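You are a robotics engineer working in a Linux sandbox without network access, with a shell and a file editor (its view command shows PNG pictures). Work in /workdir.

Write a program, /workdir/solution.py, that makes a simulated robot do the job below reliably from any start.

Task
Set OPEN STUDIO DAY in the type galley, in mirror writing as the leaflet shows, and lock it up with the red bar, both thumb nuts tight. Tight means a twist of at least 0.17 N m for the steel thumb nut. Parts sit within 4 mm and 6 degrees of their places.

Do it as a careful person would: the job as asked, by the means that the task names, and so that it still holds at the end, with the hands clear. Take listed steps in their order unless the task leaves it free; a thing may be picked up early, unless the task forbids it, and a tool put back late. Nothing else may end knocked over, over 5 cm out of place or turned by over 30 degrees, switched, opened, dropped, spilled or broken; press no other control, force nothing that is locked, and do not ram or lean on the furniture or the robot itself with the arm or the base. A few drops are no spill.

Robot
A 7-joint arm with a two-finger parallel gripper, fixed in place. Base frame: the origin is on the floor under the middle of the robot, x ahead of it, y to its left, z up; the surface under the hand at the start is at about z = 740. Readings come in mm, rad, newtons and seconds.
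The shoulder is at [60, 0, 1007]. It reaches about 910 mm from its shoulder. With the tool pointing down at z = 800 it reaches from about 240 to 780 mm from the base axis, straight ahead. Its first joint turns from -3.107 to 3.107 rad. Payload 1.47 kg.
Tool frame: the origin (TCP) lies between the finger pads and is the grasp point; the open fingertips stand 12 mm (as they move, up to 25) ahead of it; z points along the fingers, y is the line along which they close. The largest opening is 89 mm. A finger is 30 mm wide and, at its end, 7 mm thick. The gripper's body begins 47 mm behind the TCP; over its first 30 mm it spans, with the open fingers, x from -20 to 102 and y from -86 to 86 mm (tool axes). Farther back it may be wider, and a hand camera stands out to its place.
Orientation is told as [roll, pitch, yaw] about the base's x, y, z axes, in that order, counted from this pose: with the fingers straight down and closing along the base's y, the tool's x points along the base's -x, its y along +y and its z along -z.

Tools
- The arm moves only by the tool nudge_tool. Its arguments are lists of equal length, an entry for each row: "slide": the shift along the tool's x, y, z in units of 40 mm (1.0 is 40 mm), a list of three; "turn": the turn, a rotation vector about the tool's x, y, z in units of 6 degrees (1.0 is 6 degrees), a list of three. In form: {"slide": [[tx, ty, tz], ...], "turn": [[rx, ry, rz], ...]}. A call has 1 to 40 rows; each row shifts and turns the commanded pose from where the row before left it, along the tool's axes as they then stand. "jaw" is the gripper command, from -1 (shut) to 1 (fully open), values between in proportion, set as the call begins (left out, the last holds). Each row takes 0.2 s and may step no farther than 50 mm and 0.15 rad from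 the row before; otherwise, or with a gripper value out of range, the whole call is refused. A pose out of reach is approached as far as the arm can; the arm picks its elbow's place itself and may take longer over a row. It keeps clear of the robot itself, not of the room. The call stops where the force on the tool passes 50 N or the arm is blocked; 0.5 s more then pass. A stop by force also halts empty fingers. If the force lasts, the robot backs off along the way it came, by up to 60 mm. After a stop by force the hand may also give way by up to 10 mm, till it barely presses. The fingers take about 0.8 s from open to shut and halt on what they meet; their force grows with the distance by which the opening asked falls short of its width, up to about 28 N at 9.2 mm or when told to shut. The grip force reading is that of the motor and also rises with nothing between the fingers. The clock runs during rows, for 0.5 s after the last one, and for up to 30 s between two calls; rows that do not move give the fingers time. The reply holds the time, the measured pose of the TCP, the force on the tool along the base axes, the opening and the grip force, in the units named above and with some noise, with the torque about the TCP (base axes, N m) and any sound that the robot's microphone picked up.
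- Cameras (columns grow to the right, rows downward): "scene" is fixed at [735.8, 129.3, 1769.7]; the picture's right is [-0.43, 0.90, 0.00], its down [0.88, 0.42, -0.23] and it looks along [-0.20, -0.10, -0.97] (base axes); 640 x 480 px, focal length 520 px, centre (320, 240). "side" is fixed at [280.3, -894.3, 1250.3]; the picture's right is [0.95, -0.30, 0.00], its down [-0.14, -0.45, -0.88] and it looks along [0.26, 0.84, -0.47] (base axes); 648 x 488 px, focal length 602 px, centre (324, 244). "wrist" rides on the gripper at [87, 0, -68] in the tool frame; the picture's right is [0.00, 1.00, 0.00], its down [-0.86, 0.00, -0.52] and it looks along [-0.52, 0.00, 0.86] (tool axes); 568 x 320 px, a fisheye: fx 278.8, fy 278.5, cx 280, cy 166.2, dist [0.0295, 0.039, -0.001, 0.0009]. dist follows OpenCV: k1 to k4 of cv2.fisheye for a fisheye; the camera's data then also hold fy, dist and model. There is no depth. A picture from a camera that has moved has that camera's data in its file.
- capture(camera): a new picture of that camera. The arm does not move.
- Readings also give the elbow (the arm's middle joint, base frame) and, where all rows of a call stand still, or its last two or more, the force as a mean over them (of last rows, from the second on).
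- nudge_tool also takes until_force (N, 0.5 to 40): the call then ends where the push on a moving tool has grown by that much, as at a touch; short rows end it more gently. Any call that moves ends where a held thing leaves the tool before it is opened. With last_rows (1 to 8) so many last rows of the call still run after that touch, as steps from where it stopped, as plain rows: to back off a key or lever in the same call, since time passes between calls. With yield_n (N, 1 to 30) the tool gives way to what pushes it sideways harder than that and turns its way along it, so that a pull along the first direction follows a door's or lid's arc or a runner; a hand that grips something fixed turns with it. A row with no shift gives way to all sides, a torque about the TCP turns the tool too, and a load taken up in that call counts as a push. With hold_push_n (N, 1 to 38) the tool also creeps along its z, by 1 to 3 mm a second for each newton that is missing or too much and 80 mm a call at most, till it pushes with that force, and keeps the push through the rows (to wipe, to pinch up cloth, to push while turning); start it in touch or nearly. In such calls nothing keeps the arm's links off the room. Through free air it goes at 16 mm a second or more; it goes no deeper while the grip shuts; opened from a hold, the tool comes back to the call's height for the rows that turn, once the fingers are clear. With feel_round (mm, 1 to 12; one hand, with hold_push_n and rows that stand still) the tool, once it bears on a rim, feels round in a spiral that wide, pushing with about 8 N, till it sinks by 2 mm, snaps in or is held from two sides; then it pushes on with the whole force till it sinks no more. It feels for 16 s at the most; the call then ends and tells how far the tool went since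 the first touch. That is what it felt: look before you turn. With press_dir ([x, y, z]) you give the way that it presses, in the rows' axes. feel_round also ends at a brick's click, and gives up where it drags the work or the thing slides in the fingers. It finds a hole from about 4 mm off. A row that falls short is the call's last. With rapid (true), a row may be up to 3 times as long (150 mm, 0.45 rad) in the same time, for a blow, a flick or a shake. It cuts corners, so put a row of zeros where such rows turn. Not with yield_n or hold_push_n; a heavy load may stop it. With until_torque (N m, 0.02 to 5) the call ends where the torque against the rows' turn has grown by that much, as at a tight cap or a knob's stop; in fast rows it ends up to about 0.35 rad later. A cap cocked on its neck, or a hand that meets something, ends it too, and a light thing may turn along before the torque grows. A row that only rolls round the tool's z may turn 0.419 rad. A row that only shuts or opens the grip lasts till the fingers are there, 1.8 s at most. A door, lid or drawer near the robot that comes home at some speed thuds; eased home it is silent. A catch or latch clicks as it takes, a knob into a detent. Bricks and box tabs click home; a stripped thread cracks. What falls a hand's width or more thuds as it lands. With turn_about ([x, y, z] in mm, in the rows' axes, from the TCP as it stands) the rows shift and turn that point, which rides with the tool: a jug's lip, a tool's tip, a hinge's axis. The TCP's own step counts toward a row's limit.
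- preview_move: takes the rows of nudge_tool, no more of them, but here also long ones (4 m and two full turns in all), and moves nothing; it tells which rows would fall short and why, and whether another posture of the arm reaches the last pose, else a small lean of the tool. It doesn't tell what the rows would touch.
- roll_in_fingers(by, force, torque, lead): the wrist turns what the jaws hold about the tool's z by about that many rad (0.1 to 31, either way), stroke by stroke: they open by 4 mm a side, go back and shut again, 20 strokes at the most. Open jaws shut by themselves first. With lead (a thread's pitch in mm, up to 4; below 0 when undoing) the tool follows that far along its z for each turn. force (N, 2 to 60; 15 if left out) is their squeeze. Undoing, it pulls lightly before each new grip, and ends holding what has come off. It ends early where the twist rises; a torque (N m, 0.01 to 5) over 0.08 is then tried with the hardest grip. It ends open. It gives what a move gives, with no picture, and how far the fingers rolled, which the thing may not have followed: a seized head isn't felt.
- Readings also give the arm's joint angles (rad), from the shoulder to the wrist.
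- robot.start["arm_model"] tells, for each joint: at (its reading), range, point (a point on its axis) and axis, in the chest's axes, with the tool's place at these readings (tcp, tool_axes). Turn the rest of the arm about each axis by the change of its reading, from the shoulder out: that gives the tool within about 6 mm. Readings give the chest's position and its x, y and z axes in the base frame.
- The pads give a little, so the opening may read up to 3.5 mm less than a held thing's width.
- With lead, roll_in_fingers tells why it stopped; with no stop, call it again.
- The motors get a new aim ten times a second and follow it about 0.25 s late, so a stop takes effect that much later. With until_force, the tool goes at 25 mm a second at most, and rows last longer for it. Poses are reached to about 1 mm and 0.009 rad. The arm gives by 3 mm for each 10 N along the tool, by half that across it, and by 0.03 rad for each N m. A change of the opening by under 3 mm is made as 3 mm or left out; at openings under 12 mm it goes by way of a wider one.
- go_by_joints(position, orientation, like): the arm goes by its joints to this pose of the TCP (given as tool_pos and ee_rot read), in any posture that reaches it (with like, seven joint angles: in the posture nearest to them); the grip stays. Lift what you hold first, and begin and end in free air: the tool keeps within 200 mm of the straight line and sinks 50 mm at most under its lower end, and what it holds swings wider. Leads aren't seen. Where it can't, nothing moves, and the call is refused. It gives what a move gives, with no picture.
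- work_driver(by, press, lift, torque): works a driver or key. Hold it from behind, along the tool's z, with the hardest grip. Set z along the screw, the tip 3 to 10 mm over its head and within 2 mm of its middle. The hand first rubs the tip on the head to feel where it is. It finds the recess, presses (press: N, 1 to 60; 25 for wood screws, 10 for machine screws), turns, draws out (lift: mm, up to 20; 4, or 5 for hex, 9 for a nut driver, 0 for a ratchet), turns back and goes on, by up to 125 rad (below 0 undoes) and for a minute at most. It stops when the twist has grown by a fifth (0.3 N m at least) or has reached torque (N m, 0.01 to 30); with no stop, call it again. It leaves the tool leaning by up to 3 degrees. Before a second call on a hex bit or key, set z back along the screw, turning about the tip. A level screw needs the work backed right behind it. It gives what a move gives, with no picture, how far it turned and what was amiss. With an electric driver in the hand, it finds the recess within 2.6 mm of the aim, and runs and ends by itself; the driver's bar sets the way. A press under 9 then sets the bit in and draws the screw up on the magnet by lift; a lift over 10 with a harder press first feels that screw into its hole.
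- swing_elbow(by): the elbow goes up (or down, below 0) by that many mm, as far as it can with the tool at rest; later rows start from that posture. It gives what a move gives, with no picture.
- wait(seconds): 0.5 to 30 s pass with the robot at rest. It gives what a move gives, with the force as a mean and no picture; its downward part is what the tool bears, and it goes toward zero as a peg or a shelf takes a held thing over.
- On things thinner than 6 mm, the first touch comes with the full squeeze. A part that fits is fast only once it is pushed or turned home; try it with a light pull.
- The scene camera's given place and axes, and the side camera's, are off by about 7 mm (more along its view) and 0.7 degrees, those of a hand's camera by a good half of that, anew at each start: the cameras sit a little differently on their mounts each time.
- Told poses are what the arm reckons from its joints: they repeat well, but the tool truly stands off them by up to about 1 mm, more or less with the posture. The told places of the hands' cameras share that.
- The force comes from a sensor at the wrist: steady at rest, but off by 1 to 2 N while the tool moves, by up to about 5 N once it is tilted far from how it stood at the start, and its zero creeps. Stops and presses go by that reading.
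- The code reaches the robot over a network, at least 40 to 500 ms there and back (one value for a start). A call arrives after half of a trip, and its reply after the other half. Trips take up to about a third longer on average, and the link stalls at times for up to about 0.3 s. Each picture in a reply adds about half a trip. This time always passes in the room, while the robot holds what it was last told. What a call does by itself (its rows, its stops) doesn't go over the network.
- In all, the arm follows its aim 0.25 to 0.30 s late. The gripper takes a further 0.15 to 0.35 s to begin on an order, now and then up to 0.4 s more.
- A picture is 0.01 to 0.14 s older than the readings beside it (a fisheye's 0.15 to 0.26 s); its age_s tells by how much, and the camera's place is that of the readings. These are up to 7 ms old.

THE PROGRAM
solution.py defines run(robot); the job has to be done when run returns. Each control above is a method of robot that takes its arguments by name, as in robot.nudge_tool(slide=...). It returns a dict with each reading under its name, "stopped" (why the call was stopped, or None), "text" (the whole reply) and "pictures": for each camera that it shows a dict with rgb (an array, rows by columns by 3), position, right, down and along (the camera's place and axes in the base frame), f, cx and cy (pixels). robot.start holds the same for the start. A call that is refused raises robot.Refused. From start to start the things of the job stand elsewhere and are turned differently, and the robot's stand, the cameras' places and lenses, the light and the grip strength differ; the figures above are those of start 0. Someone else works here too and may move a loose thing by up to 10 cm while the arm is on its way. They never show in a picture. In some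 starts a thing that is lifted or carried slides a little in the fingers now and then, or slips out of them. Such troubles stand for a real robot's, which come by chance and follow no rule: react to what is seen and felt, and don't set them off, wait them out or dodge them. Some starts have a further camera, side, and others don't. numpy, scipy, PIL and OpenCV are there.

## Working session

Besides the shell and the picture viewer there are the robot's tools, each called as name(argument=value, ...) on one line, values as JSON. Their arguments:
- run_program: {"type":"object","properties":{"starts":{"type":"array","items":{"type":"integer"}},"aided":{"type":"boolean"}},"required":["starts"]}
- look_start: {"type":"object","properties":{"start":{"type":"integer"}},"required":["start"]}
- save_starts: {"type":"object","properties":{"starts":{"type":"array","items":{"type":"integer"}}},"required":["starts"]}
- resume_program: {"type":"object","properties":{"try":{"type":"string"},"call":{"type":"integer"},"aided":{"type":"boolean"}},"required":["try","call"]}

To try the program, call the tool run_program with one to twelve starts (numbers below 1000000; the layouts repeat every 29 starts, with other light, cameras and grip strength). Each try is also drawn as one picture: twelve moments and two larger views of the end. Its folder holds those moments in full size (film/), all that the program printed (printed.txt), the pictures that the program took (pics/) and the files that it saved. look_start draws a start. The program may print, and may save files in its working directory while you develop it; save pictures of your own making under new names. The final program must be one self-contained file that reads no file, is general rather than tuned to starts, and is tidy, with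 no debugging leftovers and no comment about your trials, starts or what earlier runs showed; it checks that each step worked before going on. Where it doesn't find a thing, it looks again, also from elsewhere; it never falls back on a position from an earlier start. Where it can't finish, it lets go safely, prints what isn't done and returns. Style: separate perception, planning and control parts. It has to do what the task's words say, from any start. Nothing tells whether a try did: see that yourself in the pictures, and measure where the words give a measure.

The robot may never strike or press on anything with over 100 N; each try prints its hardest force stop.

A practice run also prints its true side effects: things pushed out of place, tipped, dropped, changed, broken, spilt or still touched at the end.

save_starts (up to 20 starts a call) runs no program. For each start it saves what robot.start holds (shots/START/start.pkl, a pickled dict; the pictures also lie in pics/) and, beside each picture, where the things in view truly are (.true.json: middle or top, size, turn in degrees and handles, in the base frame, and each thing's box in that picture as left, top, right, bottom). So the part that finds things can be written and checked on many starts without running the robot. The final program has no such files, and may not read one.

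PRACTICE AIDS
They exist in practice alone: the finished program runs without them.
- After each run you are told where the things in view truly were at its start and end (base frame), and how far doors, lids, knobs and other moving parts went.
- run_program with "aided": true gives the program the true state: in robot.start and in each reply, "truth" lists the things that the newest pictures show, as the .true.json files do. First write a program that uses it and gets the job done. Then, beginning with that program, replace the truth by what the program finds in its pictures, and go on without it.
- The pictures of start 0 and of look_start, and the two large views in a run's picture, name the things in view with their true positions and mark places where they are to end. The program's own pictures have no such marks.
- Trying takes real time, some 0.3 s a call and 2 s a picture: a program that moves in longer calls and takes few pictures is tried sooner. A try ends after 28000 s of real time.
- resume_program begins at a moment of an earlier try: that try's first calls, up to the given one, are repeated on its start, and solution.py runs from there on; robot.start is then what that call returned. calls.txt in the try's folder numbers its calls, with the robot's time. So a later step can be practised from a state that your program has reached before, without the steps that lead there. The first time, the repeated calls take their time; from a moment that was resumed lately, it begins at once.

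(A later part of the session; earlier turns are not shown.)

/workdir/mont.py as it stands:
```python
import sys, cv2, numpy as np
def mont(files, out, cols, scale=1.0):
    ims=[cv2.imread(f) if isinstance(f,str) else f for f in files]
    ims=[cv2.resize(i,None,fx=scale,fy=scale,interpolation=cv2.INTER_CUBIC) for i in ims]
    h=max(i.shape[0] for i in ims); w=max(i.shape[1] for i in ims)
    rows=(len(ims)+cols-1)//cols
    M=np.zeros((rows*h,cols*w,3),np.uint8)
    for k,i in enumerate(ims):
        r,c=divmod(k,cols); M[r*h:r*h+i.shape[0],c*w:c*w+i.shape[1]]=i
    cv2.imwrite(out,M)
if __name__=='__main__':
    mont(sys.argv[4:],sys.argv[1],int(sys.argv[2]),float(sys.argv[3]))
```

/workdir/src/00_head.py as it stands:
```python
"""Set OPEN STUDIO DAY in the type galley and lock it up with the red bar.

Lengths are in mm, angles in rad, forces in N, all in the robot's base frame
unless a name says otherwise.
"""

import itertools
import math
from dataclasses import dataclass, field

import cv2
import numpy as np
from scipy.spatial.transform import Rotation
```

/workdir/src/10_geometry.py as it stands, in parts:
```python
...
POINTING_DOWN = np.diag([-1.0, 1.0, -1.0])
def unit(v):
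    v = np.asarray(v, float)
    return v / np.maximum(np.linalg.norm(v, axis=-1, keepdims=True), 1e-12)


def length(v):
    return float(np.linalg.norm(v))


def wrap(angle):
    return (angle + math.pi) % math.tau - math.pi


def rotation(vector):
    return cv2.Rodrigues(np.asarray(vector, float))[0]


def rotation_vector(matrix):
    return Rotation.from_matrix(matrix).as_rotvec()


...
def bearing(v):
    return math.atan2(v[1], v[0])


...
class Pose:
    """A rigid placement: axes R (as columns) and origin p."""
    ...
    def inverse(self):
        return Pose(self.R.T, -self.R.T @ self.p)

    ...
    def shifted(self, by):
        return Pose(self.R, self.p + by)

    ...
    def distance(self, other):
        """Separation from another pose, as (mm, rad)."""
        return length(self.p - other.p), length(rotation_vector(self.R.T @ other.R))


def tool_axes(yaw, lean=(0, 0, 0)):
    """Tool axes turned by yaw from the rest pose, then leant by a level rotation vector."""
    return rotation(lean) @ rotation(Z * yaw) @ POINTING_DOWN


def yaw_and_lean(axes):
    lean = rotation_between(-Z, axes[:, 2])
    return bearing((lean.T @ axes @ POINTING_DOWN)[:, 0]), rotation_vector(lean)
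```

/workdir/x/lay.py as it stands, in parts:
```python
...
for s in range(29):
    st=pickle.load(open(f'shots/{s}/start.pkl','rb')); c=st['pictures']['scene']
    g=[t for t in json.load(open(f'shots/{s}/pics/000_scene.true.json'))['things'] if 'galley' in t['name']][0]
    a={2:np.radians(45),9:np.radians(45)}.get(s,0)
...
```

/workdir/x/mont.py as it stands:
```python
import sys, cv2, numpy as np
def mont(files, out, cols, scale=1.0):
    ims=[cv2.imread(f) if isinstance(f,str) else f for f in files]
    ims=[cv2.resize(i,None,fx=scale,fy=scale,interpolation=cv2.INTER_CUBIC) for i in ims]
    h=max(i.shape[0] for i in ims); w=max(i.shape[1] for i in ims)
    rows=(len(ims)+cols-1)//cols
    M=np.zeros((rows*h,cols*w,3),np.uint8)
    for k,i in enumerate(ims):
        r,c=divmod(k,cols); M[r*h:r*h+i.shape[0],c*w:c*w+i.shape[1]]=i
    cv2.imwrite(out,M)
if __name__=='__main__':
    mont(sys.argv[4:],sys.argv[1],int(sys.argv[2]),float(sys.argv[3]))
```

```bash
cd /workdir; head -5 runs/007_start0/printed.txt | cut -c1-200; python3 - <<'E'
import pickle
S=pickle.load(open('runs/007_start0/d.pkl','rb'))
for i,s in enumerate(S[:48]):
    o=s['o']
    if i<13 or i>36 or o['stopped']: print(i,s['tag'][:14],o['clock'],o['tool_pos'],o['joint angles'],o['stopped'],[k+':'+str(v) for k,v in o.items() if k not in ('stopped','text','clock','tool_pos','ee_rot','force','wrist_torque','gripper_width','grip_force','joint angles','elbow','chest position','chest axes',"joints allow a turn about the tool's z of")])
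E
```

```text
bench [ 606.04 -102.49  740.  ] -0.12155790985733785
SHORT 40 [443.59 246.64 822.03] 73.6 [403.9, 242.8, 823.7] [-0.002, 0.489, -2.525] F [-0.3, 0.4, 0.1] T [-0.05, -0.04, -0.04] w 0.0 22.4 
SHORT 14 [420.62 279.14 822.03] 78.2 [413.8, 280.0, 834.4] [-0.332, 0.061, 1.931] F [0.4, 0.0, -0.1] T [-0.01, 0.04, 0.0] w 0.0 22.6 
SHORT 136 [558.   207.81 824.52] 81.2 [447.5, 129.3, 815.8] [-0.377, 0.616, 2.443] F [0.4, -0.3, -0.1] T [0.03, 0.03, 0.03] w 0.0 22.9 
SHORT 167 [597.09 202.56 822.03] 84.7 [468.6, 96.6, 812.2] [-0.079, 0.478, -2.761] F [0.1, 0.6, -0.1] T [-0.07, 0.0, -0.03] w 0.0 23.1 
0 top89 6.0 [600.9, -101.9, 1108.5] [-0.253, -0.099, 0.052, 1.909, 0.056, 0.881, -0.108] None ['mean force:[0.46, 0.19, -0.11]']
1 top 8.4 [600.9, -101.8, 1108.4] [-0.253, -0.098, 0.052, 1.909, 0.052, 0.881, -0.103] None ['mean force:[0.15, 0.26, 0.07]']
2 survey 12.5 [436.0, -473.7, 890.1] [-0.667, 0.36, -0.291, 1.918, 0.471, 0.616, -0.838] None []
3 survey 14.9 [458.3, -279.7, 890.4] [-0.428, -0.014, -0.204, 2.414, 0.281, 0.426, -0.588] None []
4 survey 17.4 [480.9, -87.3, 890.4] [-0.269, -0.206, 0.063, 2.63, 0.117, 0.372, -0.18] None []
5 survey 19.9 [505.2, 105.8, 890.2] [-0.15, -0.119, 0.401, 2.532, -0.07, 0.382, 0.279] None []
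6 survey 22.4 [530.1, 298.8, 890.8] [-0.012, 0.243, 0.621, 2.129, -0.536, 0.543, 0.801] None []
7 survey 24.8 [701.9, 267.9, 880.5] [0.051, 0.607, 0.403, 1.7, -0.761, 0.426, 0.764] None []
8 survey 27.5 [676.1, 80.3, 881.1] [-0.295, 0.386, 0.407, 2.049, -0.693, 0.241, 0.642] None []
9 survey 29.9 [652.2, -108.9, 880.7] [-0.717, 0.344, 0.501, 2.149, -0.45, 0.169, 0.257] None []
10 survey 32.5 [630.3, -297.1, 880.7] [-1.056, 0.485, 0.569, 1.976, -0.363, 0.241, 0.002] None []
11 survey 35.0 [608.9, -486.3, 879.9] [-1.168, 0.763, 0.524, 1.522, -0.346, 0.438, -0.145] None []
12 wood letter s  40.5 [493.3, 269.3, 823.9] [0.279, 0.225, 0.157, 2.456, -0.707, -0.044, 0.581] None []
37 wood letter u  125.7 [463.2, 7.8, 788.4] [0.764, 0.977, -1.285, 2.389, -1.449, -1.306, 0.826] None []
38 wood letter u  130.2 [471.4, 47.0, 792.9] [1.098, 0.965, -1.422, 2.337, -1.606, -1.058, 3.007] None []
39 wood letter n  133.4 [383.7, 11.1, 768.2] [1.164, 1.216, -1.173, 3.014, -0.574, -1.494, 1.492] None []
40 wood letter n  136.9 [407.9, -14.5, 768.5] [0.681, 0.946, -1.248, 2.58, -1.422, -1.306, 0.658] None []
41 wood letter n  141.4 [421.1, 19.4, 774.9] [1.082, 0.846, -1.414, 2.55, -1.573, -0.958, 2.855] None []
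42 wood letter e  144.7 [449.8, -54.8, 768.4] [0.841, 1.119, -1.229, 2.758, -0.787, -1.358, 1.457] None []
43 wood letter e  148.1 [474.6, -82.9, 768.4] [0.414, 1.03, -1.168, 2.211, -1.497, -1.325, 0.873] None []
44 wood letter e  152.6 [489.6, -50.7, 771.8] [0.723, 1.004, -1.3, 2.204, -1.611, -1.093, 2.972] None []
45 wood letter t  155.4 [295.6, -2.7, 748.1] [0.942, 1.018, -1.185, 3.156, -0.883, -1.401, 1.41] None ["out of reach, approached as far as the arm can:row 7 (row 7: the arm would meet the robot's body; short by 10.0 mm and 0.035 rad)"]
46 wood letter t  158.7 [330.1, -40.6, 730.6] [0.442, 0.955, -1.103, 2.801, -1.323, -1.307, 0.48] None []
47 wood letter t  163.1 [349.9, -8.7, 744.1] [0.892, 0.641, -1.314, 2.777, -1.524, -0.798, 2.744] None []
```

```bash
cd /workdir; python3 - <<'E'
import pickle
S=pickle.load(open('runs/007_start0/d.pkl','rb'))
for i,s in enumerate(S[:28]):
    o=s['o']
    if i>11: print(i,s['tag'][-8:],o['clock'],o['tool_pos'],o['joint angles'],o['stopped'],[k+':'+str(v) for k,v in o.items() if k not in ('stopped','text','clock','tool_pos','ee_rot','force','wrist_torque','gripper_width','grip_force','joint angles','elbow','chest position','chest axes',"joints allow a turn about the tool's z of")])
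E
```

```text
12 r s sort 40.5 [493.3, 269.3, 823.9] [0.279, 0.225, 0.157, 2.456, -0.707, -0.044, 0.581] None []
13 r s sort 44.0 [533.4, 270.5, 821.8] [-0.328, 0.578, 0.876, 1.988, -0.464, 0.73, -0.67] None []
14 r s sort 48.4 [512.1, 304.0, 822.0] [0.234, 0.421, 0.419, 1.993, -0.445, 0.723, 1.285] None []
15 r d sort 51.9 [634.1, 273.4, 824.2] [0.017, 0.562, 0.396, 1.958, -0.754, 0.208, 0.564] None []
16 r d sort 54.3 [657.8, 267.4, 830.1] [-0.286, 0.782, 0.792, 1.71, -0.593, 0.593, -0.18] None []
17 r d sort 57.6 [645.0, 295.1, 830.7] [0.187, 0.63, 0.365, 1.705, -0.665, 0.616, 0.965] None []
18 nutL 60.3 [566.5, 265.1, 823.5] [0.005, 0.403, 0.391, 2.201, -0.867, 0.105, 0.691] None []
19 nutL 63.8 [606.3, 263.3, 820.3] [-0.307, 0.796, 0.892, 1.696, -0.616, 0.881, -0.602] None []
20 nutL 68.2 [588.3, 298.0, 820.8] [0.159, 0.621, 0.466, 1.702, -0.52, 0.852, 1.295] None []
21 y 72.1 [403.7, 242.3, 824.3] [-0.127, 0.033, 0.497, 2.656, -1.326, -0.108, 1.1] None []
22 y 73.6 [403.9, 242.8, 823.7] [-0.117, 0.026, 0.503, 2.684, -1.162, -0.108, 0.949] None ["out of reach, approached as far as the arm can:row 1 (row 1: the arm can't take that pose from this posture; short by 4.0 mm and 0.087 rad)"]
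23 y 78.2 [413.8, 280.0, 834.4] [0.044, 0.044, 0.627, 2.525, -0.583, 0.332, 2.398] None []
24 r a sort 81.2 [447.5, 129.3, 815.8] [-0.11, -0.024, 0.438, 2.651, -2.073, 0.304, 2.913] None []
25 r a sort 84.7 [468.6, 96.6, 812.2] [-0.613, 0.264, 0.677, 2.295, -2.796, -0.23, 2.435] None []
26 r a sort 88.4 [480.7, 123.1, 821.3] [1.342, 1.007, -1.52, 2.283, -1.621, -1.059, 3.06] None ['out of reach, approached as far as the arm can:row 12 (row 12: joint 7 at its end (1 is at the shoulder); short by 2.0 mm and 0.122 rad)']
27 r p sort 91.8 [538.6, 25.8, 815.5] [1.075, 1.159, -1.393, 2.519, -0.88, -1.258, 1.641] None []
```

```bash
cd /workdir && cat > src/40_kinematics.py <<'E'
# =============================================================================
# Planning: the arm and the hand
# =============================================================================


class Kinematics:
    """Joint angles for tool poses, with the elbow held at its highest."""

    ELBOW_SWING = 2

    def __init__(self, start):
        model = start["arm_model"]
        chest = Pose(np.array(start["chest axes"]).T, start["chest position"])
        self.rest = np.array(model["at"])
        self.limits = np.array(model["range"])
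        self.points = chest(model["point"])
        self.axes = unit(np.array(model["axis"]) @ chest.R.T)
        self.tool = chest @ Pose(np.array(model["tool_axes"]).T, model["tcp"])
        self.shoulder = self.points[0]

    def forward(self, q):
        """Tool axes and places, and the joints' axes and places, for rows of joint angles."""
        R, p = np.tile(np.eye(3), (len(q), 1, 1)), np.zeros((len(q), 3))
        axes, points = [], []
        for axis, point, angle in zip(self.axes, self.points, (q - self.rest).T):
            axes.append(R @ axis)
            points.append(R @ point + p)
            R = R @ Rotation.from_rotvec(np.outer(angle, axis)).as_matrix()
            p = points[-1] - R @ point
        return R @ self.tool.R, R @ self.tool.p + p, np.stack(axes, 1), np.stack(points, 1)

    def solve(self, poses):
        """Joint angles for each pose, and whether they reach it."""
        goal_R = np.array([pose.R for pose in poses])
        goal_p = np.array([pose.p for pose in poses])
        q = np.tile([0.0, 0.3, 0.0, 1.8, 0.0, 1.0, 0.0], (len(poses), 1))
        q[:, 0] = [bearing(pose.p - 200 * pose.R[:, 2] - self.shoulder) for pose in poses]
        q[:, 6] = [wrap(base + math.pi - yaw_and_lean(R)[0]) for base, R in zip(q[:, 0], goal_R)]
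        for _ in range(25):
            R, p, axes, points = self.forward(q)
            turn = Rotation.from_matrix(goal_R @ R.transpose(0, 2, 1)).as_rotvec()
            error = np.hstack([(goal_p - p) / 300, turn])
            if np.abs(error).max() < 1e-3:
                break
            J = np.concatenate([np.cross(axes, p[:, None] - points) / 300, axes], 2)
            J[:, self.ELBOW_SWING] = 0
            gain = np.linalg.solve(J.transpose(0, 2, 1) @ J + 1e-4 * np.eye(6), error[..., None])
            step = (J @ gain)[..., 0]
            q += step / np.maximum(1, np.abs(step).max(1, keepdims=True) / 0.4)
        q[:, 6] = wrap(q[:, 6])
        return q, np.abs(error).max(1) < 3e-3

    def strain(self, poses):
        """How awkward each pose is for the arm: 0 is easy, infinite is out of the question."""
        q, reached = self.solve(poses)
        elbow, forearm, wrist, roll = q[:, 3], np.abs(q[:, 4]), q[:, 5], np.abs(q[:, 6])
        possible = (reached & (elbow > 0.62) & (elbow < 3.0) & (forearm < 2.2) & (wrist < 2.8)
                    & (wrist > 0.1 + 0.2 * np.minimum(forearm, 1.0)) & (np.abs(q[:, 1]) < 1.7))
        cost = (2.0 * np.maximum(0, 1.0 - elbow) + 3.0 * np.maximum(0, 0.5 - wrist)
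                + 2.5 * np.maximum(0, roll - 2.6) + 0.5 * np.maximum(0, forearm - 1.0))
        return np.where(possible, cost, np.inf)


E
cat > src/50_arm.py <<'E'
# =============================================================================
# Control: the arm
# =============================================================================


class Setback(Exception):
    """A step did not go as meant; the caller looks again and may retry."""


class Arm:
    """Moves the tool to poses in the base frame and keeps track of the commanded pose."""

    ROW_SHIFT, ROW_TURN, MAX_ROWS = 40.0, math.radians(6), 40
    FELL_SHORT = "out of reach, approached as far as the arm can"

    def __init__(self, robot):
        self.robot = robot
        self.kinematics = Kinematics(robot.start)
        self.reply = robot.start
        self.aim = self.pose

    @property
    def pose(self):
        turn = Rotation.from_euler("xyz", self.reply["ee_rot"]).as_matrix()
        return Pose(turn @ POINTING_DOWN, self.reply["tool_pos"])

    @property
    def joints(self):
        return np.array(self.reply["joint angles"])

    @property
    def opening(self):
        return self.reply["gripper_width"]

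    @property
    def force(self):
        return np.array(self.reply.get("mean force", self.reply["force"]))

    def follow(self, poses, **options):
        """Runs through the poses, a row each. True if they all ran without a stop."""
        for first in range(0, len(poses), self.MAX_ROWS):
            chain = [self.aim] + poses[first:first + self.MAX_ROWS]
            steps = [a.inverse() @ b for a, b in itertools.pairwise(chain)]
            self.reply = self.robot.nudge_tool(
                slide=[(step.p / self.ROW_SHIFT).tolist() for step in steps],
                turn=[(rotation_vector(step.R) / self.ROW_TURN).tolist() for step in steps],
                **options)
            off, turned = self.pose.distance(chain[-1])
            if self.reply["stopped"] or self.FELL_SHORT in self.reply or off > 8 or turned > 0.08:
                self.aim = self._aim_after_stop(chain)
                return False
            self.aim = chain[-1]
        return True

    def _aim_after_stop(self, chain):
        pose, first, last = self.pose, chain[0], chain[-1]
        if first.distance(last)[1] > 1e-6 or pose.distance(last)[1] > 0.05:
            return pose
        way = unit(last.p - first.p)
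        on_line = first.p + way * np.dot(pose.p - first.p, way)
        return Pose(last.R, on_line if length(on_line - pose.p) < 2.5 else pose.p)

    def path(self, goal, step, turn_step=0.14):
        """Poses along the straight way to the goal, turning the way the last joint allows."""
        start = self.aim
        (yaw, lean), (goal_yaw, goal_lean) = yaw_and_lean(start.R), yaw_and_lean(goal.R)
        turn = wrap(goal_yaw - yaw)
        swing = wrap(bearing(goal.p - self.kinematics.shoulder)
                     - bearing(start.p - self.kinematics.shoulder))
        if abs(turn - swing) > 0.05:
            rolls = self.kinematics.solve([start, goal])[0][:, 6]
            roll = self.joints[6] + wrap(rolls[0] - self.joints[6])
            if abs(roll + wrap(rolls[1] - roll)) > math.pi + 0.25:
                turn += math.tau * round((roll - rolls[1] + swing - turn) / math.tau)
        count = math.ceil(max(length(goal.p - start.p) / step,
                              (abs(turn) + length(goal_lean - lean)) / turn_step, 1))
        return [Pose(tool_axes(yaw + turn * t, lean + (goal_lean - lean) * t),
                     start.p + (goal.p - start.p) * t) for t in np.arange(1, count + 1) / count]

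    def move(self, goal, step=40.0, rest=0):
        """A straight move through free air; rest adds rows for the arm to come to a stand."""
        for _ in range(3):
            if self.follow(self.path(goal, step) + [goal] * rest):
                return
            if self.reply["stopped"]:
                break
            self.raise_elbow()
        raise Setback(f"the arm stopped short: {self.reply['stopped'] or 'out of reach'}")

    def raise_elbow(self):
        try:
            self.reply = self.robot.swing_elbow(by=150)
        except self.robot.Refused:
            return
        if self.pose.distance(self.aim)[0] > 2:
            self.aim = self.pose

    def tidy_posture(self):
        if abs(self.joints[Kinematics.ELBOW_SWING]) > 0.6 and abs(self.joints[6]) < 2.4:
            self.raise_elbow()

    def go_by_joints(self, goal):
        """Goes to the goal in the plain elbow-up posture."""
        angles = Rotation.from_matrix(goal.R @ POINTING_DOWN).as_euler("xyz")
        self.reply = self.robot.go_by_joints(
            position=goal.p.tolist(), orientation=angles.tolist(),
            like=self.kinematics.solve([goal])[0][0].tolist())
        off, turned = self.pose.distance(goal)
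        self.aim = goal if off < 3 and turned < 0.03 else self.pose

    def set_opening(self, width, rows=1):
        self.follow([self.aim] * rows, jaw=float(np.clip(2 * width / FULL_OPENING - 1, -1, 1)))


E
cat > x/arm1.py <<'E'
import pickle, time
np.set_printoptions(precision=2,suppress=True,linewidth=200)
FULL_OPENING=89.
CAM=Pose(np.array([[0,1,0],[-0.8562,0,-0.5168],[-0.5168,0,0.8562]]).T,[87,0,-68])
class Arm1(Arm):
    shots=[]
    def show(s,tag=''):
        o=s.reply; print(tag,o['clock'],o['tool_pos'],o['ee_rot'],'F',s.force,'T',o['wrist_torque'],'w',o['gripper_width'],o['grip_force'],(o['stopped'] or '')[:50])
    def cap(s,tag='',c='wrist'):
        o=s.robot.capture(camera=c); pic=o['pictures'][c]
        s.shots.append(dict(pic=pic,tag=tag,cam=c,truth=o.get('truth'),o={k:v for k,v in s.reply.items() if k not in('pictures','truth')})); return o
    def save(s,f): pickle.dump(s.shots,open(f,'wb'))
    def view(s,target,dist,yaw,tilt,off=0.0):
        R=tool_axes(yaw); R=R@rotation(Y*tilt)
        ray=R@CAM.R@np.array([0,-math.sin(off),math.cos(off)])
        return Pose(R,np.array(target)-ray*dist-R@CAM.p)
    def look(s,tag,target,dist,yaw,tilt,off):
        c=[];cost=[]
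        for dy in (0,.2,-.2,.4,-.4,.7,-.7):
            for dt in (0,-.15,.15,-.3,.3,.45):
                c.append(s.view(target,dist,yaw+dy,tilt+dt,float(np.clip(off-dt,-0.05,0.35)))); cost.append(abs(dy)+1.5*abs(dt))
        k=s.kinematics.strain(c)+cost
        if not np.isfinite(k.min()): print('no view',tag); return
        g=c[np.argmin(k)]
        if g.p[2]<815: g=g.shifted(Z*(815-g.p[2]))
        s.move(g,rest=1); s.cap(tag); s.tidy_posture()
def green_frame(pic):
    rgb=cv2.GaussianBlur(pic['rgb'],(0,0),1.5).astype(float)+5
    m=((np.log(rgb[...,1]/rgb[...,0])>0.13)&(np.log(rgb[...,1]/rgb[...,2])>0.0)).astype('uint8')
    m=cv2.morphologyEx(m,cv2.MORPH_OPEN,np.ones((7,7),'uint8'))
    n,lab,st,_=cv2.connectedComponentsWithStats(m); out=[]
    for k in np.argsort(-st[1:,4])[:2]+1:
        v,u=np.nonzero(lab==k)
        d=np.outer((u-pic['cx'])/pic['f'],pic['right'])+np.outer((v-pic['cy'])/pic['f'],pic['down'])+pic['along']
        P=pic['position']+d*((749-pic['position'][2])/d[:,2])[:,None]
        out.append(np.array(cv2.minAreaRect(P[:,:2].astype('float32'))[0]))
    c=np.r_[(out[0]+out[1])/2,740]; v=unit(np.r_[out[0]-out[1],0]); u=np.cross(v,Z)
    if u@c<0:u=-u
    return Pose(rotation(Z*bearing(u)),c)
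def survey(a,robot,B):
    az=bearing(B.R[:,0]); print('bench',B.p,az)
    top=a.view(B([0,0,0]),480,az+math.pi,0.45)
    a.move(a.aim.shifted(Z*max(0,1060-a.aim.p[2])))
    a.go_by_joints(top); a.follow([a.aim]); a.cap('top89'); a.set_opening(0); a.cap('top'); a.cap('scene','scene')
    for u,vs,tilt,off in((-90,(-400,-200,0,200,400),0.2,0.2),(110,(400,200,0,-200,-400),0.35,0.15)):
        for v in vs:
            a.look('survey',B([u,v,0]),255,az+math.pi+v/1000*0.8,tilt,off)
def truth_frame(T):
    g=[t for t in T if 'galley' in t['name']][0]; a=bearing(g['centre']); a=math.pi/4 if a>0.35 else 0
    return Pose(rotation(Z*a),g['centre'][:2]+[740])
E
cat > x/e2.py <<'E'
def run(robot):
    a=Arm1(robot); T=robot.start['truth']; pi=math.pi
    try:
        survey(a,robot,truth_frame(T))
        items=[(t['name'],np.array(t['centre'])) for t in T if 'galley' not in t['name']]
        items+=[('y',np.array([445,272,761])),('wide',np.array([623,-330,757])),('nutR',np.array([640,-455,760])),('nutL',np.array([612,288,760])),('bar1',np.array([478,-260,760])),('bar2',np.array([478,-445,760]))]
        items.sort(key=lambda t:-t[1][1])
        for k,(name,p) in enumerate(items):
            az=bearing(p-a.kinematics.shoulder)
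            for dy,tilt,off in ((1.4,0.0,0.1),(0,0.2,0.3),(-1.4,0.0,0.1))[::1 if k%2 else -1]:
                a.look(name,p,150,az+pi+dy,tilt,off)
        G=Pose(rotation(Z*math.radians(-87)),[624,-93,743])
        for yaw,tilt in ((pi/2,0.1),(pi,0.2),(1.5*pi,0.1)):
            for pt in ((0,0),(-85,-80),(85,-80),(85,80),(-85,80)):
                a.look('galley',G([*pt,10]),215 if pt==(0,0) else 165,yaw,tilt,0.1)
        a.move(Pose(tool_axes(pi),[560,-60,830]))
        for w in (89,60,40,20): a.set_opening(w,2); a.cap(f'jaw')
    finally:
        a.save('d.pkl'); print(np.array([s['o']['joint angles'] for s in a.shots])[::4])
E
cat src/00_head.py src/10_geometry.py src/40_kinematics.py src/50_arm.py x/arm1.py x/e2.py > solution.py
python3 - <<'E'
import pickle,time
from solution import *
st=pickle.load(open('shots/0/start.pkl','rb')); K=Kinematics(st)
t=time.time()
P=[Pose(tool_axes(math.pi),[x,0,770]) for x in (280,320,400,500,600,700,750,780,800)]
q,ok=K.solve(P); print(q,ok,K.strain(P),time.time()-t)
print(K.solve([Pose(tool_axes(3.138),[449.2,-59.9,799.5])]))
a=Arm1.__new__(Arm1); print(yaw_and_lean(a.view([0,0,0],100,0,0.54).R), (a.view([0,0,0],100,0,0.54).R@CAM.R)[:,2])
E
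```

```text
[[-0.   -0.41  0.    3.12 -0.    0.43 -0.  ]
 [-0.   -0.24  0.    2.99 -0.    0.39 -0.  ]
 [-0.    0.01  0.    2.72 -0.    0.41 -0.  ]
 [-0.    0.26  0.    2.36 -0.    0.52 -0.  ]
 [-0.    0.51  0.    1.95 -0.    0.67 -0.  ]
 [-0.    0.81  0.    1.44 -0.    0.89 -0.  ]
 [-0.    1.02  0.    1.06 -0.    1.06 -0.  ]
 [-0.    1.24  0.    0.65 -0.    1.25 -0.  ]
 [-0.    1.24  0.    0.66 -0.    1.24 -0.  ]] [ True  True  True  True  True  True  True  True False] [ inf 0.33 0.26 0.   0.   0.   0.   0.71  inf] 0.01772475242614746
(array([[-0.15,  0.06,  0.  ,  2.52, -0.  ,  0.56, -0.15]]), array([ True]))
(0.0, array([0.  , 0.54, 0.  ])) [ 0.  0. -1.]
```

run_program(starts=[0], aided=true)

```text
start 0: the program ran to its end; ended at 309 s after 196 calls; force stops 0; side effects: none; picture: runs/008_start0/film.png
truly, at the start (base frame, mm): type galley middle [624.0, -93.0, 753.0], turned -87.0 degrees; wood letter o sort middle [532.0, 168.0, 761.0], turned -152.0 degrees; wood letter p sort middle [720.0, 186.0, 761.0], turned 125.0 degrees; wood letter e sort middle [662.0, 75.0, 761.0], turned -60.0 degrees; wood letter n sort middle [570.0, 106.0, 761.0], turned -66.0 degrees; narrow spacing quad middle [463.0, -169.0, 748.0], turned -86.0 degrees; wood reglet middle [451.0, 163.0, 757.0], turned -90.0 degrees; wood letter s sort middle [537.0, 296.0, 761.0], turned 113.0 degrees; wood letter t sort middle [475.0, 36.0, 756.0], turned 108.0 degrees; wood letter u sort middle [604.0, 159.0, 761.0], turned -92.0 degrees; wood letter d sort middle [680.0, 295.0, 761.0], turned -86.0 degrees; wood letter i sort middle [712.0, -425.0, 761.0], turned -6.0 degrees; wood letter o sort middle [731.0, -261.0, 761.0], turned -61.0 degrees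; wood reglet middle [545.0, -335.0, 757.0], turned -90.0 degrees; wood letter d sort middle [703.0, -363.0, 761.0], turned -88.0 degrees; wood letter a sort middle [604.0, 227.0, 761.0], turned -93.0 degrees
truly, at the end (base frame, mm): type galley middle [624.0, -93.0, 753.0], turned -87.0 degrees; wood letter o sort middle [532.0, 168.0, 761.0], turned -152.0 degrees; wood letter p sort middle [720.0, 186.0, 761.0], turned 125.0 degrees; wood letter e sort middle [662.0, 75.0, 761.0], turned -60.0 degrees; wood letter n sort middle [509.0, 106.0, 761.0], turned -66.0 degrees; narrow spacing quad middle [463.0, -169.0, 748.0], turned -86.0 degrees; wood reglet middle [451.0, 163.0, 757.0], turned -90.0 degrees; wood letter s sort middle [537.0, 296.0, 761.0], turned 113.0 degrees; wood letter t sort middle [475.0, 36.0, 756.0], turned 108.0 degrees; wood letter u sort middle [604.0, 159.0, 761.0], turned -92.0 degrees; wood letter d sort middle [680.0, 295.0, 761.0], turned -86.0 degrees; wood letter i sort middle [712.0, -425.0, 761.0], turned -6.0 degrees; wood letter o sort middle [731.0, -261.0, 761.0], turned -61.0 degrees; wood reglet middle [545.0, -335.0, 757.0], turned -90.0 degrees; wood letter d sort middle [703.0, -363.0, 761.0], turned -88.0 degrees; wood letter a sort middle [604.0, 227.0, 761.0], turned -93.0 degrees
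bench [624. -93. 740.] 0.0
[[-0.06 -0.04 -0.13  1.8   0.1   0.93 -0.23]
 [-0.27  0.14 -0.35  2.11  0.2   0.73 -0.58]
 [ 0.27  0.6   0.21  1.53 -0.25  0.68  0.27]
 [-0.71  1.01  0.06  0.9   0.17  0.77 -0.46]
 [ 0.18  0.95  0.41  1.08 -0.36  1.18 -1.27]
 [ 0.32  0.36  0.17  2.08 -0.12  0.51  0.08]
 [ 0.28  0.21  0.39  2.23 -0.13  0.72  1.55]
 [ 0.05  0.93  0.34  1.09 -0.29  1.17 -1.3 ]
 [ 0.39  0.07 -0.05  2.39  0.    0.63 -0.01]
 [ 0.21  0.07  0.24  2.42 -0.04  0.65  1.48]
 [-0.37  0.39  0.56  2.02 -0.29  0.8  -1.24]
 [-0.3   0.35  0.42  2.13 -0.29  0.51  0.2 ]
 [-0.32  0.06  0.46  2.44 -0.05  0.65  1.49]
 [-0.74  0.26  0.13  2.15 -0.05  0.74 -1.41]
 [-0.61  0.66  0.29  1.61 -0.28  0.71  0.17]
 [-0.5   0.76  0.01  1.35 -0.01  1.03  1.43]
 [-0.85  1.04  0.45  1.03 -0.15  0.98 -1.05]
 [-0.67  0.85  0.13  1.25 -0.13  0.84  0.07]
 [-0.75  0.61 -0.04  1.61  0.04  0.93  1.41]
 [-0.32  0.41  0.23  1.77 -0.23  0.97  1.59]
 [-0.09  0.72  0.2   1.42 -0.27  1.03  1.77]
 [-0.62  0.64  0.4   1.67 -0.27  0.7  -0.13]
 [-0.74  0.42  0.34  1.92 -0.05  0.87 -1.96]
 [-0.15  0.29  0.04  2.09 -0.01  0.76 -0.11]]
```

```bash
cd /workdir; cp runs/008_start0/d.pkl d0.pkl; cat > x/cv.py <<'E'
import pickle,numpy as np,cv2
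from mont import mont
def proj(c,P):
    R=np.array([c['right'],c['down'],c['along']]); q=(np.array(P,float)-c['position'])@R.T
    r=np.hypot(q[...,0],q[...,1]); th=np.arctan2(r,q[...,2]); k=c['dist']; t2=th*th
    d=th*(1+t2*(k[0]+t2*(k[1]+t2*(k[2]+t2*k[3]))))/np.maximum(r,1e-9)
    return np.stack([c['f']*q[...,0]*d+c['cx'],c['fy']*q[...,1]*d+c['cy']],-1)
def crop(s,P,h=50,z=4,g=0.75):
    u,v=proj(s['pic'],P); im=cv2.getRectSubPix(s['pic']['rgb'][:,:,::-1].copy(),(2*h,2*h),(float(round(u))-.5,float(round(v))-.5))
    return cv2.resize((255*(im/255.)**g).astype('uint8'),None,fx=z,fy=z,interpolation=cv2.INTER_CUBIC)
E
cd x; python3 - <<'E'
from cv import *
S=pickle.load(open('../d0.pkl','rb'))
ims=[]
for s in S:
    if s['tag']=='nutR': ims.append(crop(s,[640,-455,760],45))
    if s['tag']=='nutL': ims.append(crop(s,[612,288,760],45))
G=[s for s in S if s['tag']=='galley']
ims+=[crop(G[1],[540,0,755],45),crop(G[6],[540,0,755],45),crop(G[11],[540,0,755],45),crop(G[4],[705,0,750],45)]
mont(ims,'../v/a.png',5,1)
E
```

```text
(no output)
```

View /workdir/v/a.png

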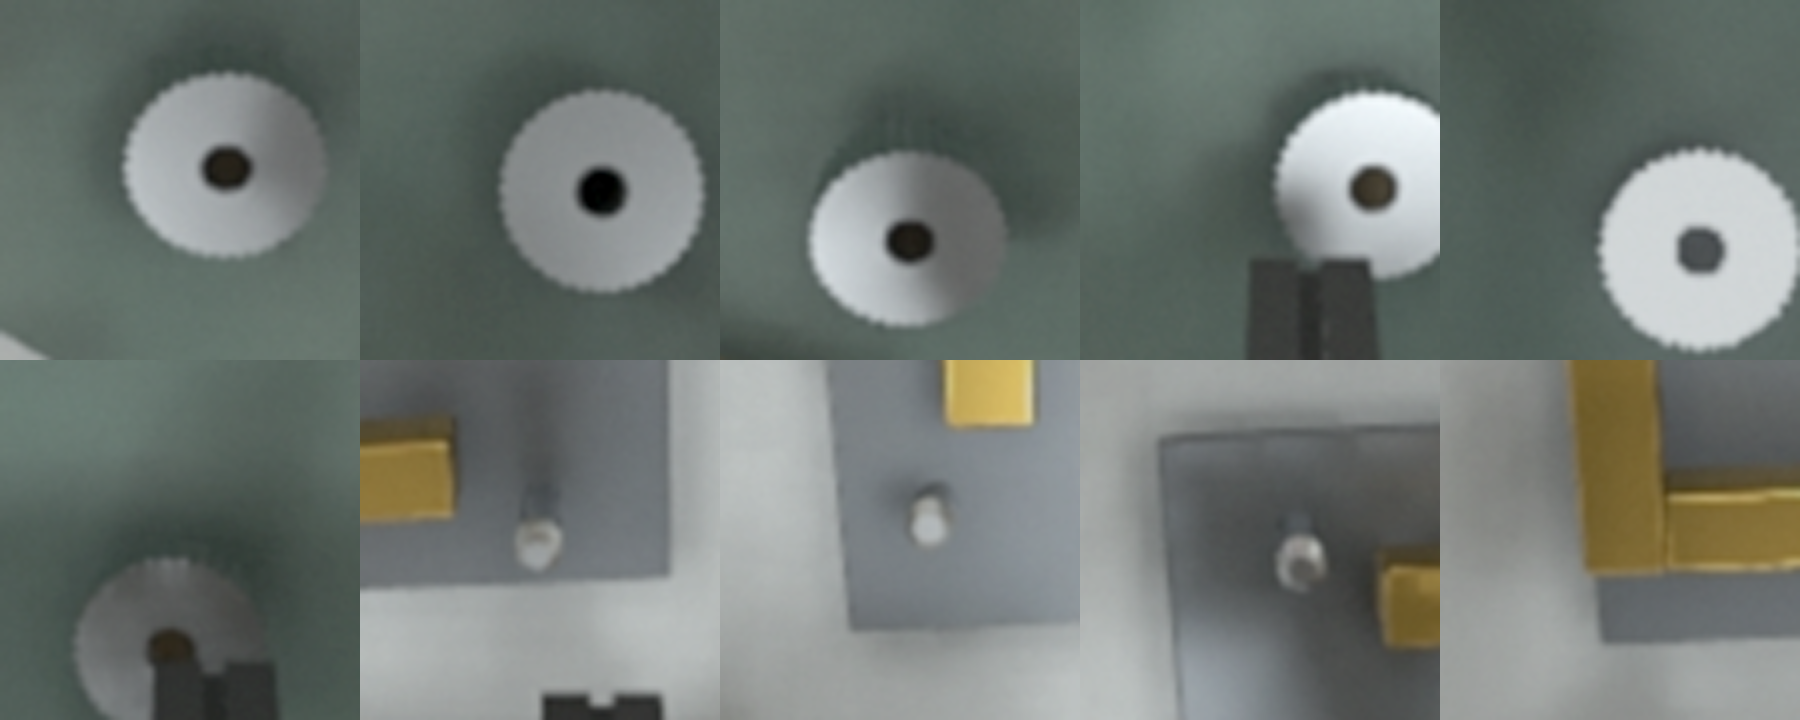

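```bash
cd /workdir; python3 - <<'E'
import pickle,json,numpy as np
px={2:(532,207),4:(251,386),20:(550,422),24:(362,416),28:(98,331),9:(510,110),1:(175,154)}
out={}
for s,(u,v) in px.items():
    c=pickle.load(open(f'shots/{s}/start.pkl','rb'))['pictures']['scene']
    d=c['right']*(u-c['cx'])/c['f']+c['down']*(v-c['cy'])/c['f']+c['along']; P=c['position']+d*(755-c['position'][2])/d[2]
    g=[t for t in json.load(open(f'shots/{s}/pics/000_scene.true.json'))['things'] if 'galley' in t['name']][0]
    out[tuple(g['centre'][:2])]=P.round().tolist()
open('x/e3.py','w').write('NUTS='+repr(out)+'''
def run(robot):
    a=Arm1(robot); T=robot.start['truth']; pi=math.pi
    try:
        survey(a,robot,truth_frame(T))
        g=[t for t in T if 'galley' in t['name']][0]
        items=[(t['name'],np.array(t['centre'])) for t in T if t['tilt']>35]+[(t['name'],np.array(t['centre'])) for t in T if 0<t['tilt']<35][:1]
        if tuple(g['centre'][:2]) in NUTS: items.append(('nut',np.array(NUTS[tuple(g['centre'][:2])])))
        for k,(name,p) in enumerate(items):
            az=bearing(p-a.kinematics.shoulder)
            a.move(a.aim.shifted(Z*(880-a.aim.p[2])))
            for dy,tilt,off in ((2.8,-0.3,0.15),(1.4,-0.3,0.15),(0,0.2,0.3),(0,-0.3,0.15),(-1.4,-0.3,0.15))[::1 if k%2 else -1]:
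                a.look(name,p,165,az+pi+dy,tilt,off)
        a.move(a.aim.shifted(Z*(880-a.aim.p[2])))
        for yaw in (pi/2,pi,1.5*pi):
            a.look('galley',np.array(g['centre']),225,yaw+bearing(g['centre']),0.1,0.1)
    finally:
        a.save('d.pkl')
''')
E
cat src/00_head.py src/10_geometry.py src/40_kinematics.py src/50_arm.py x/arm1.py x/e3.py > solution.py
```

```text
(no output)
```

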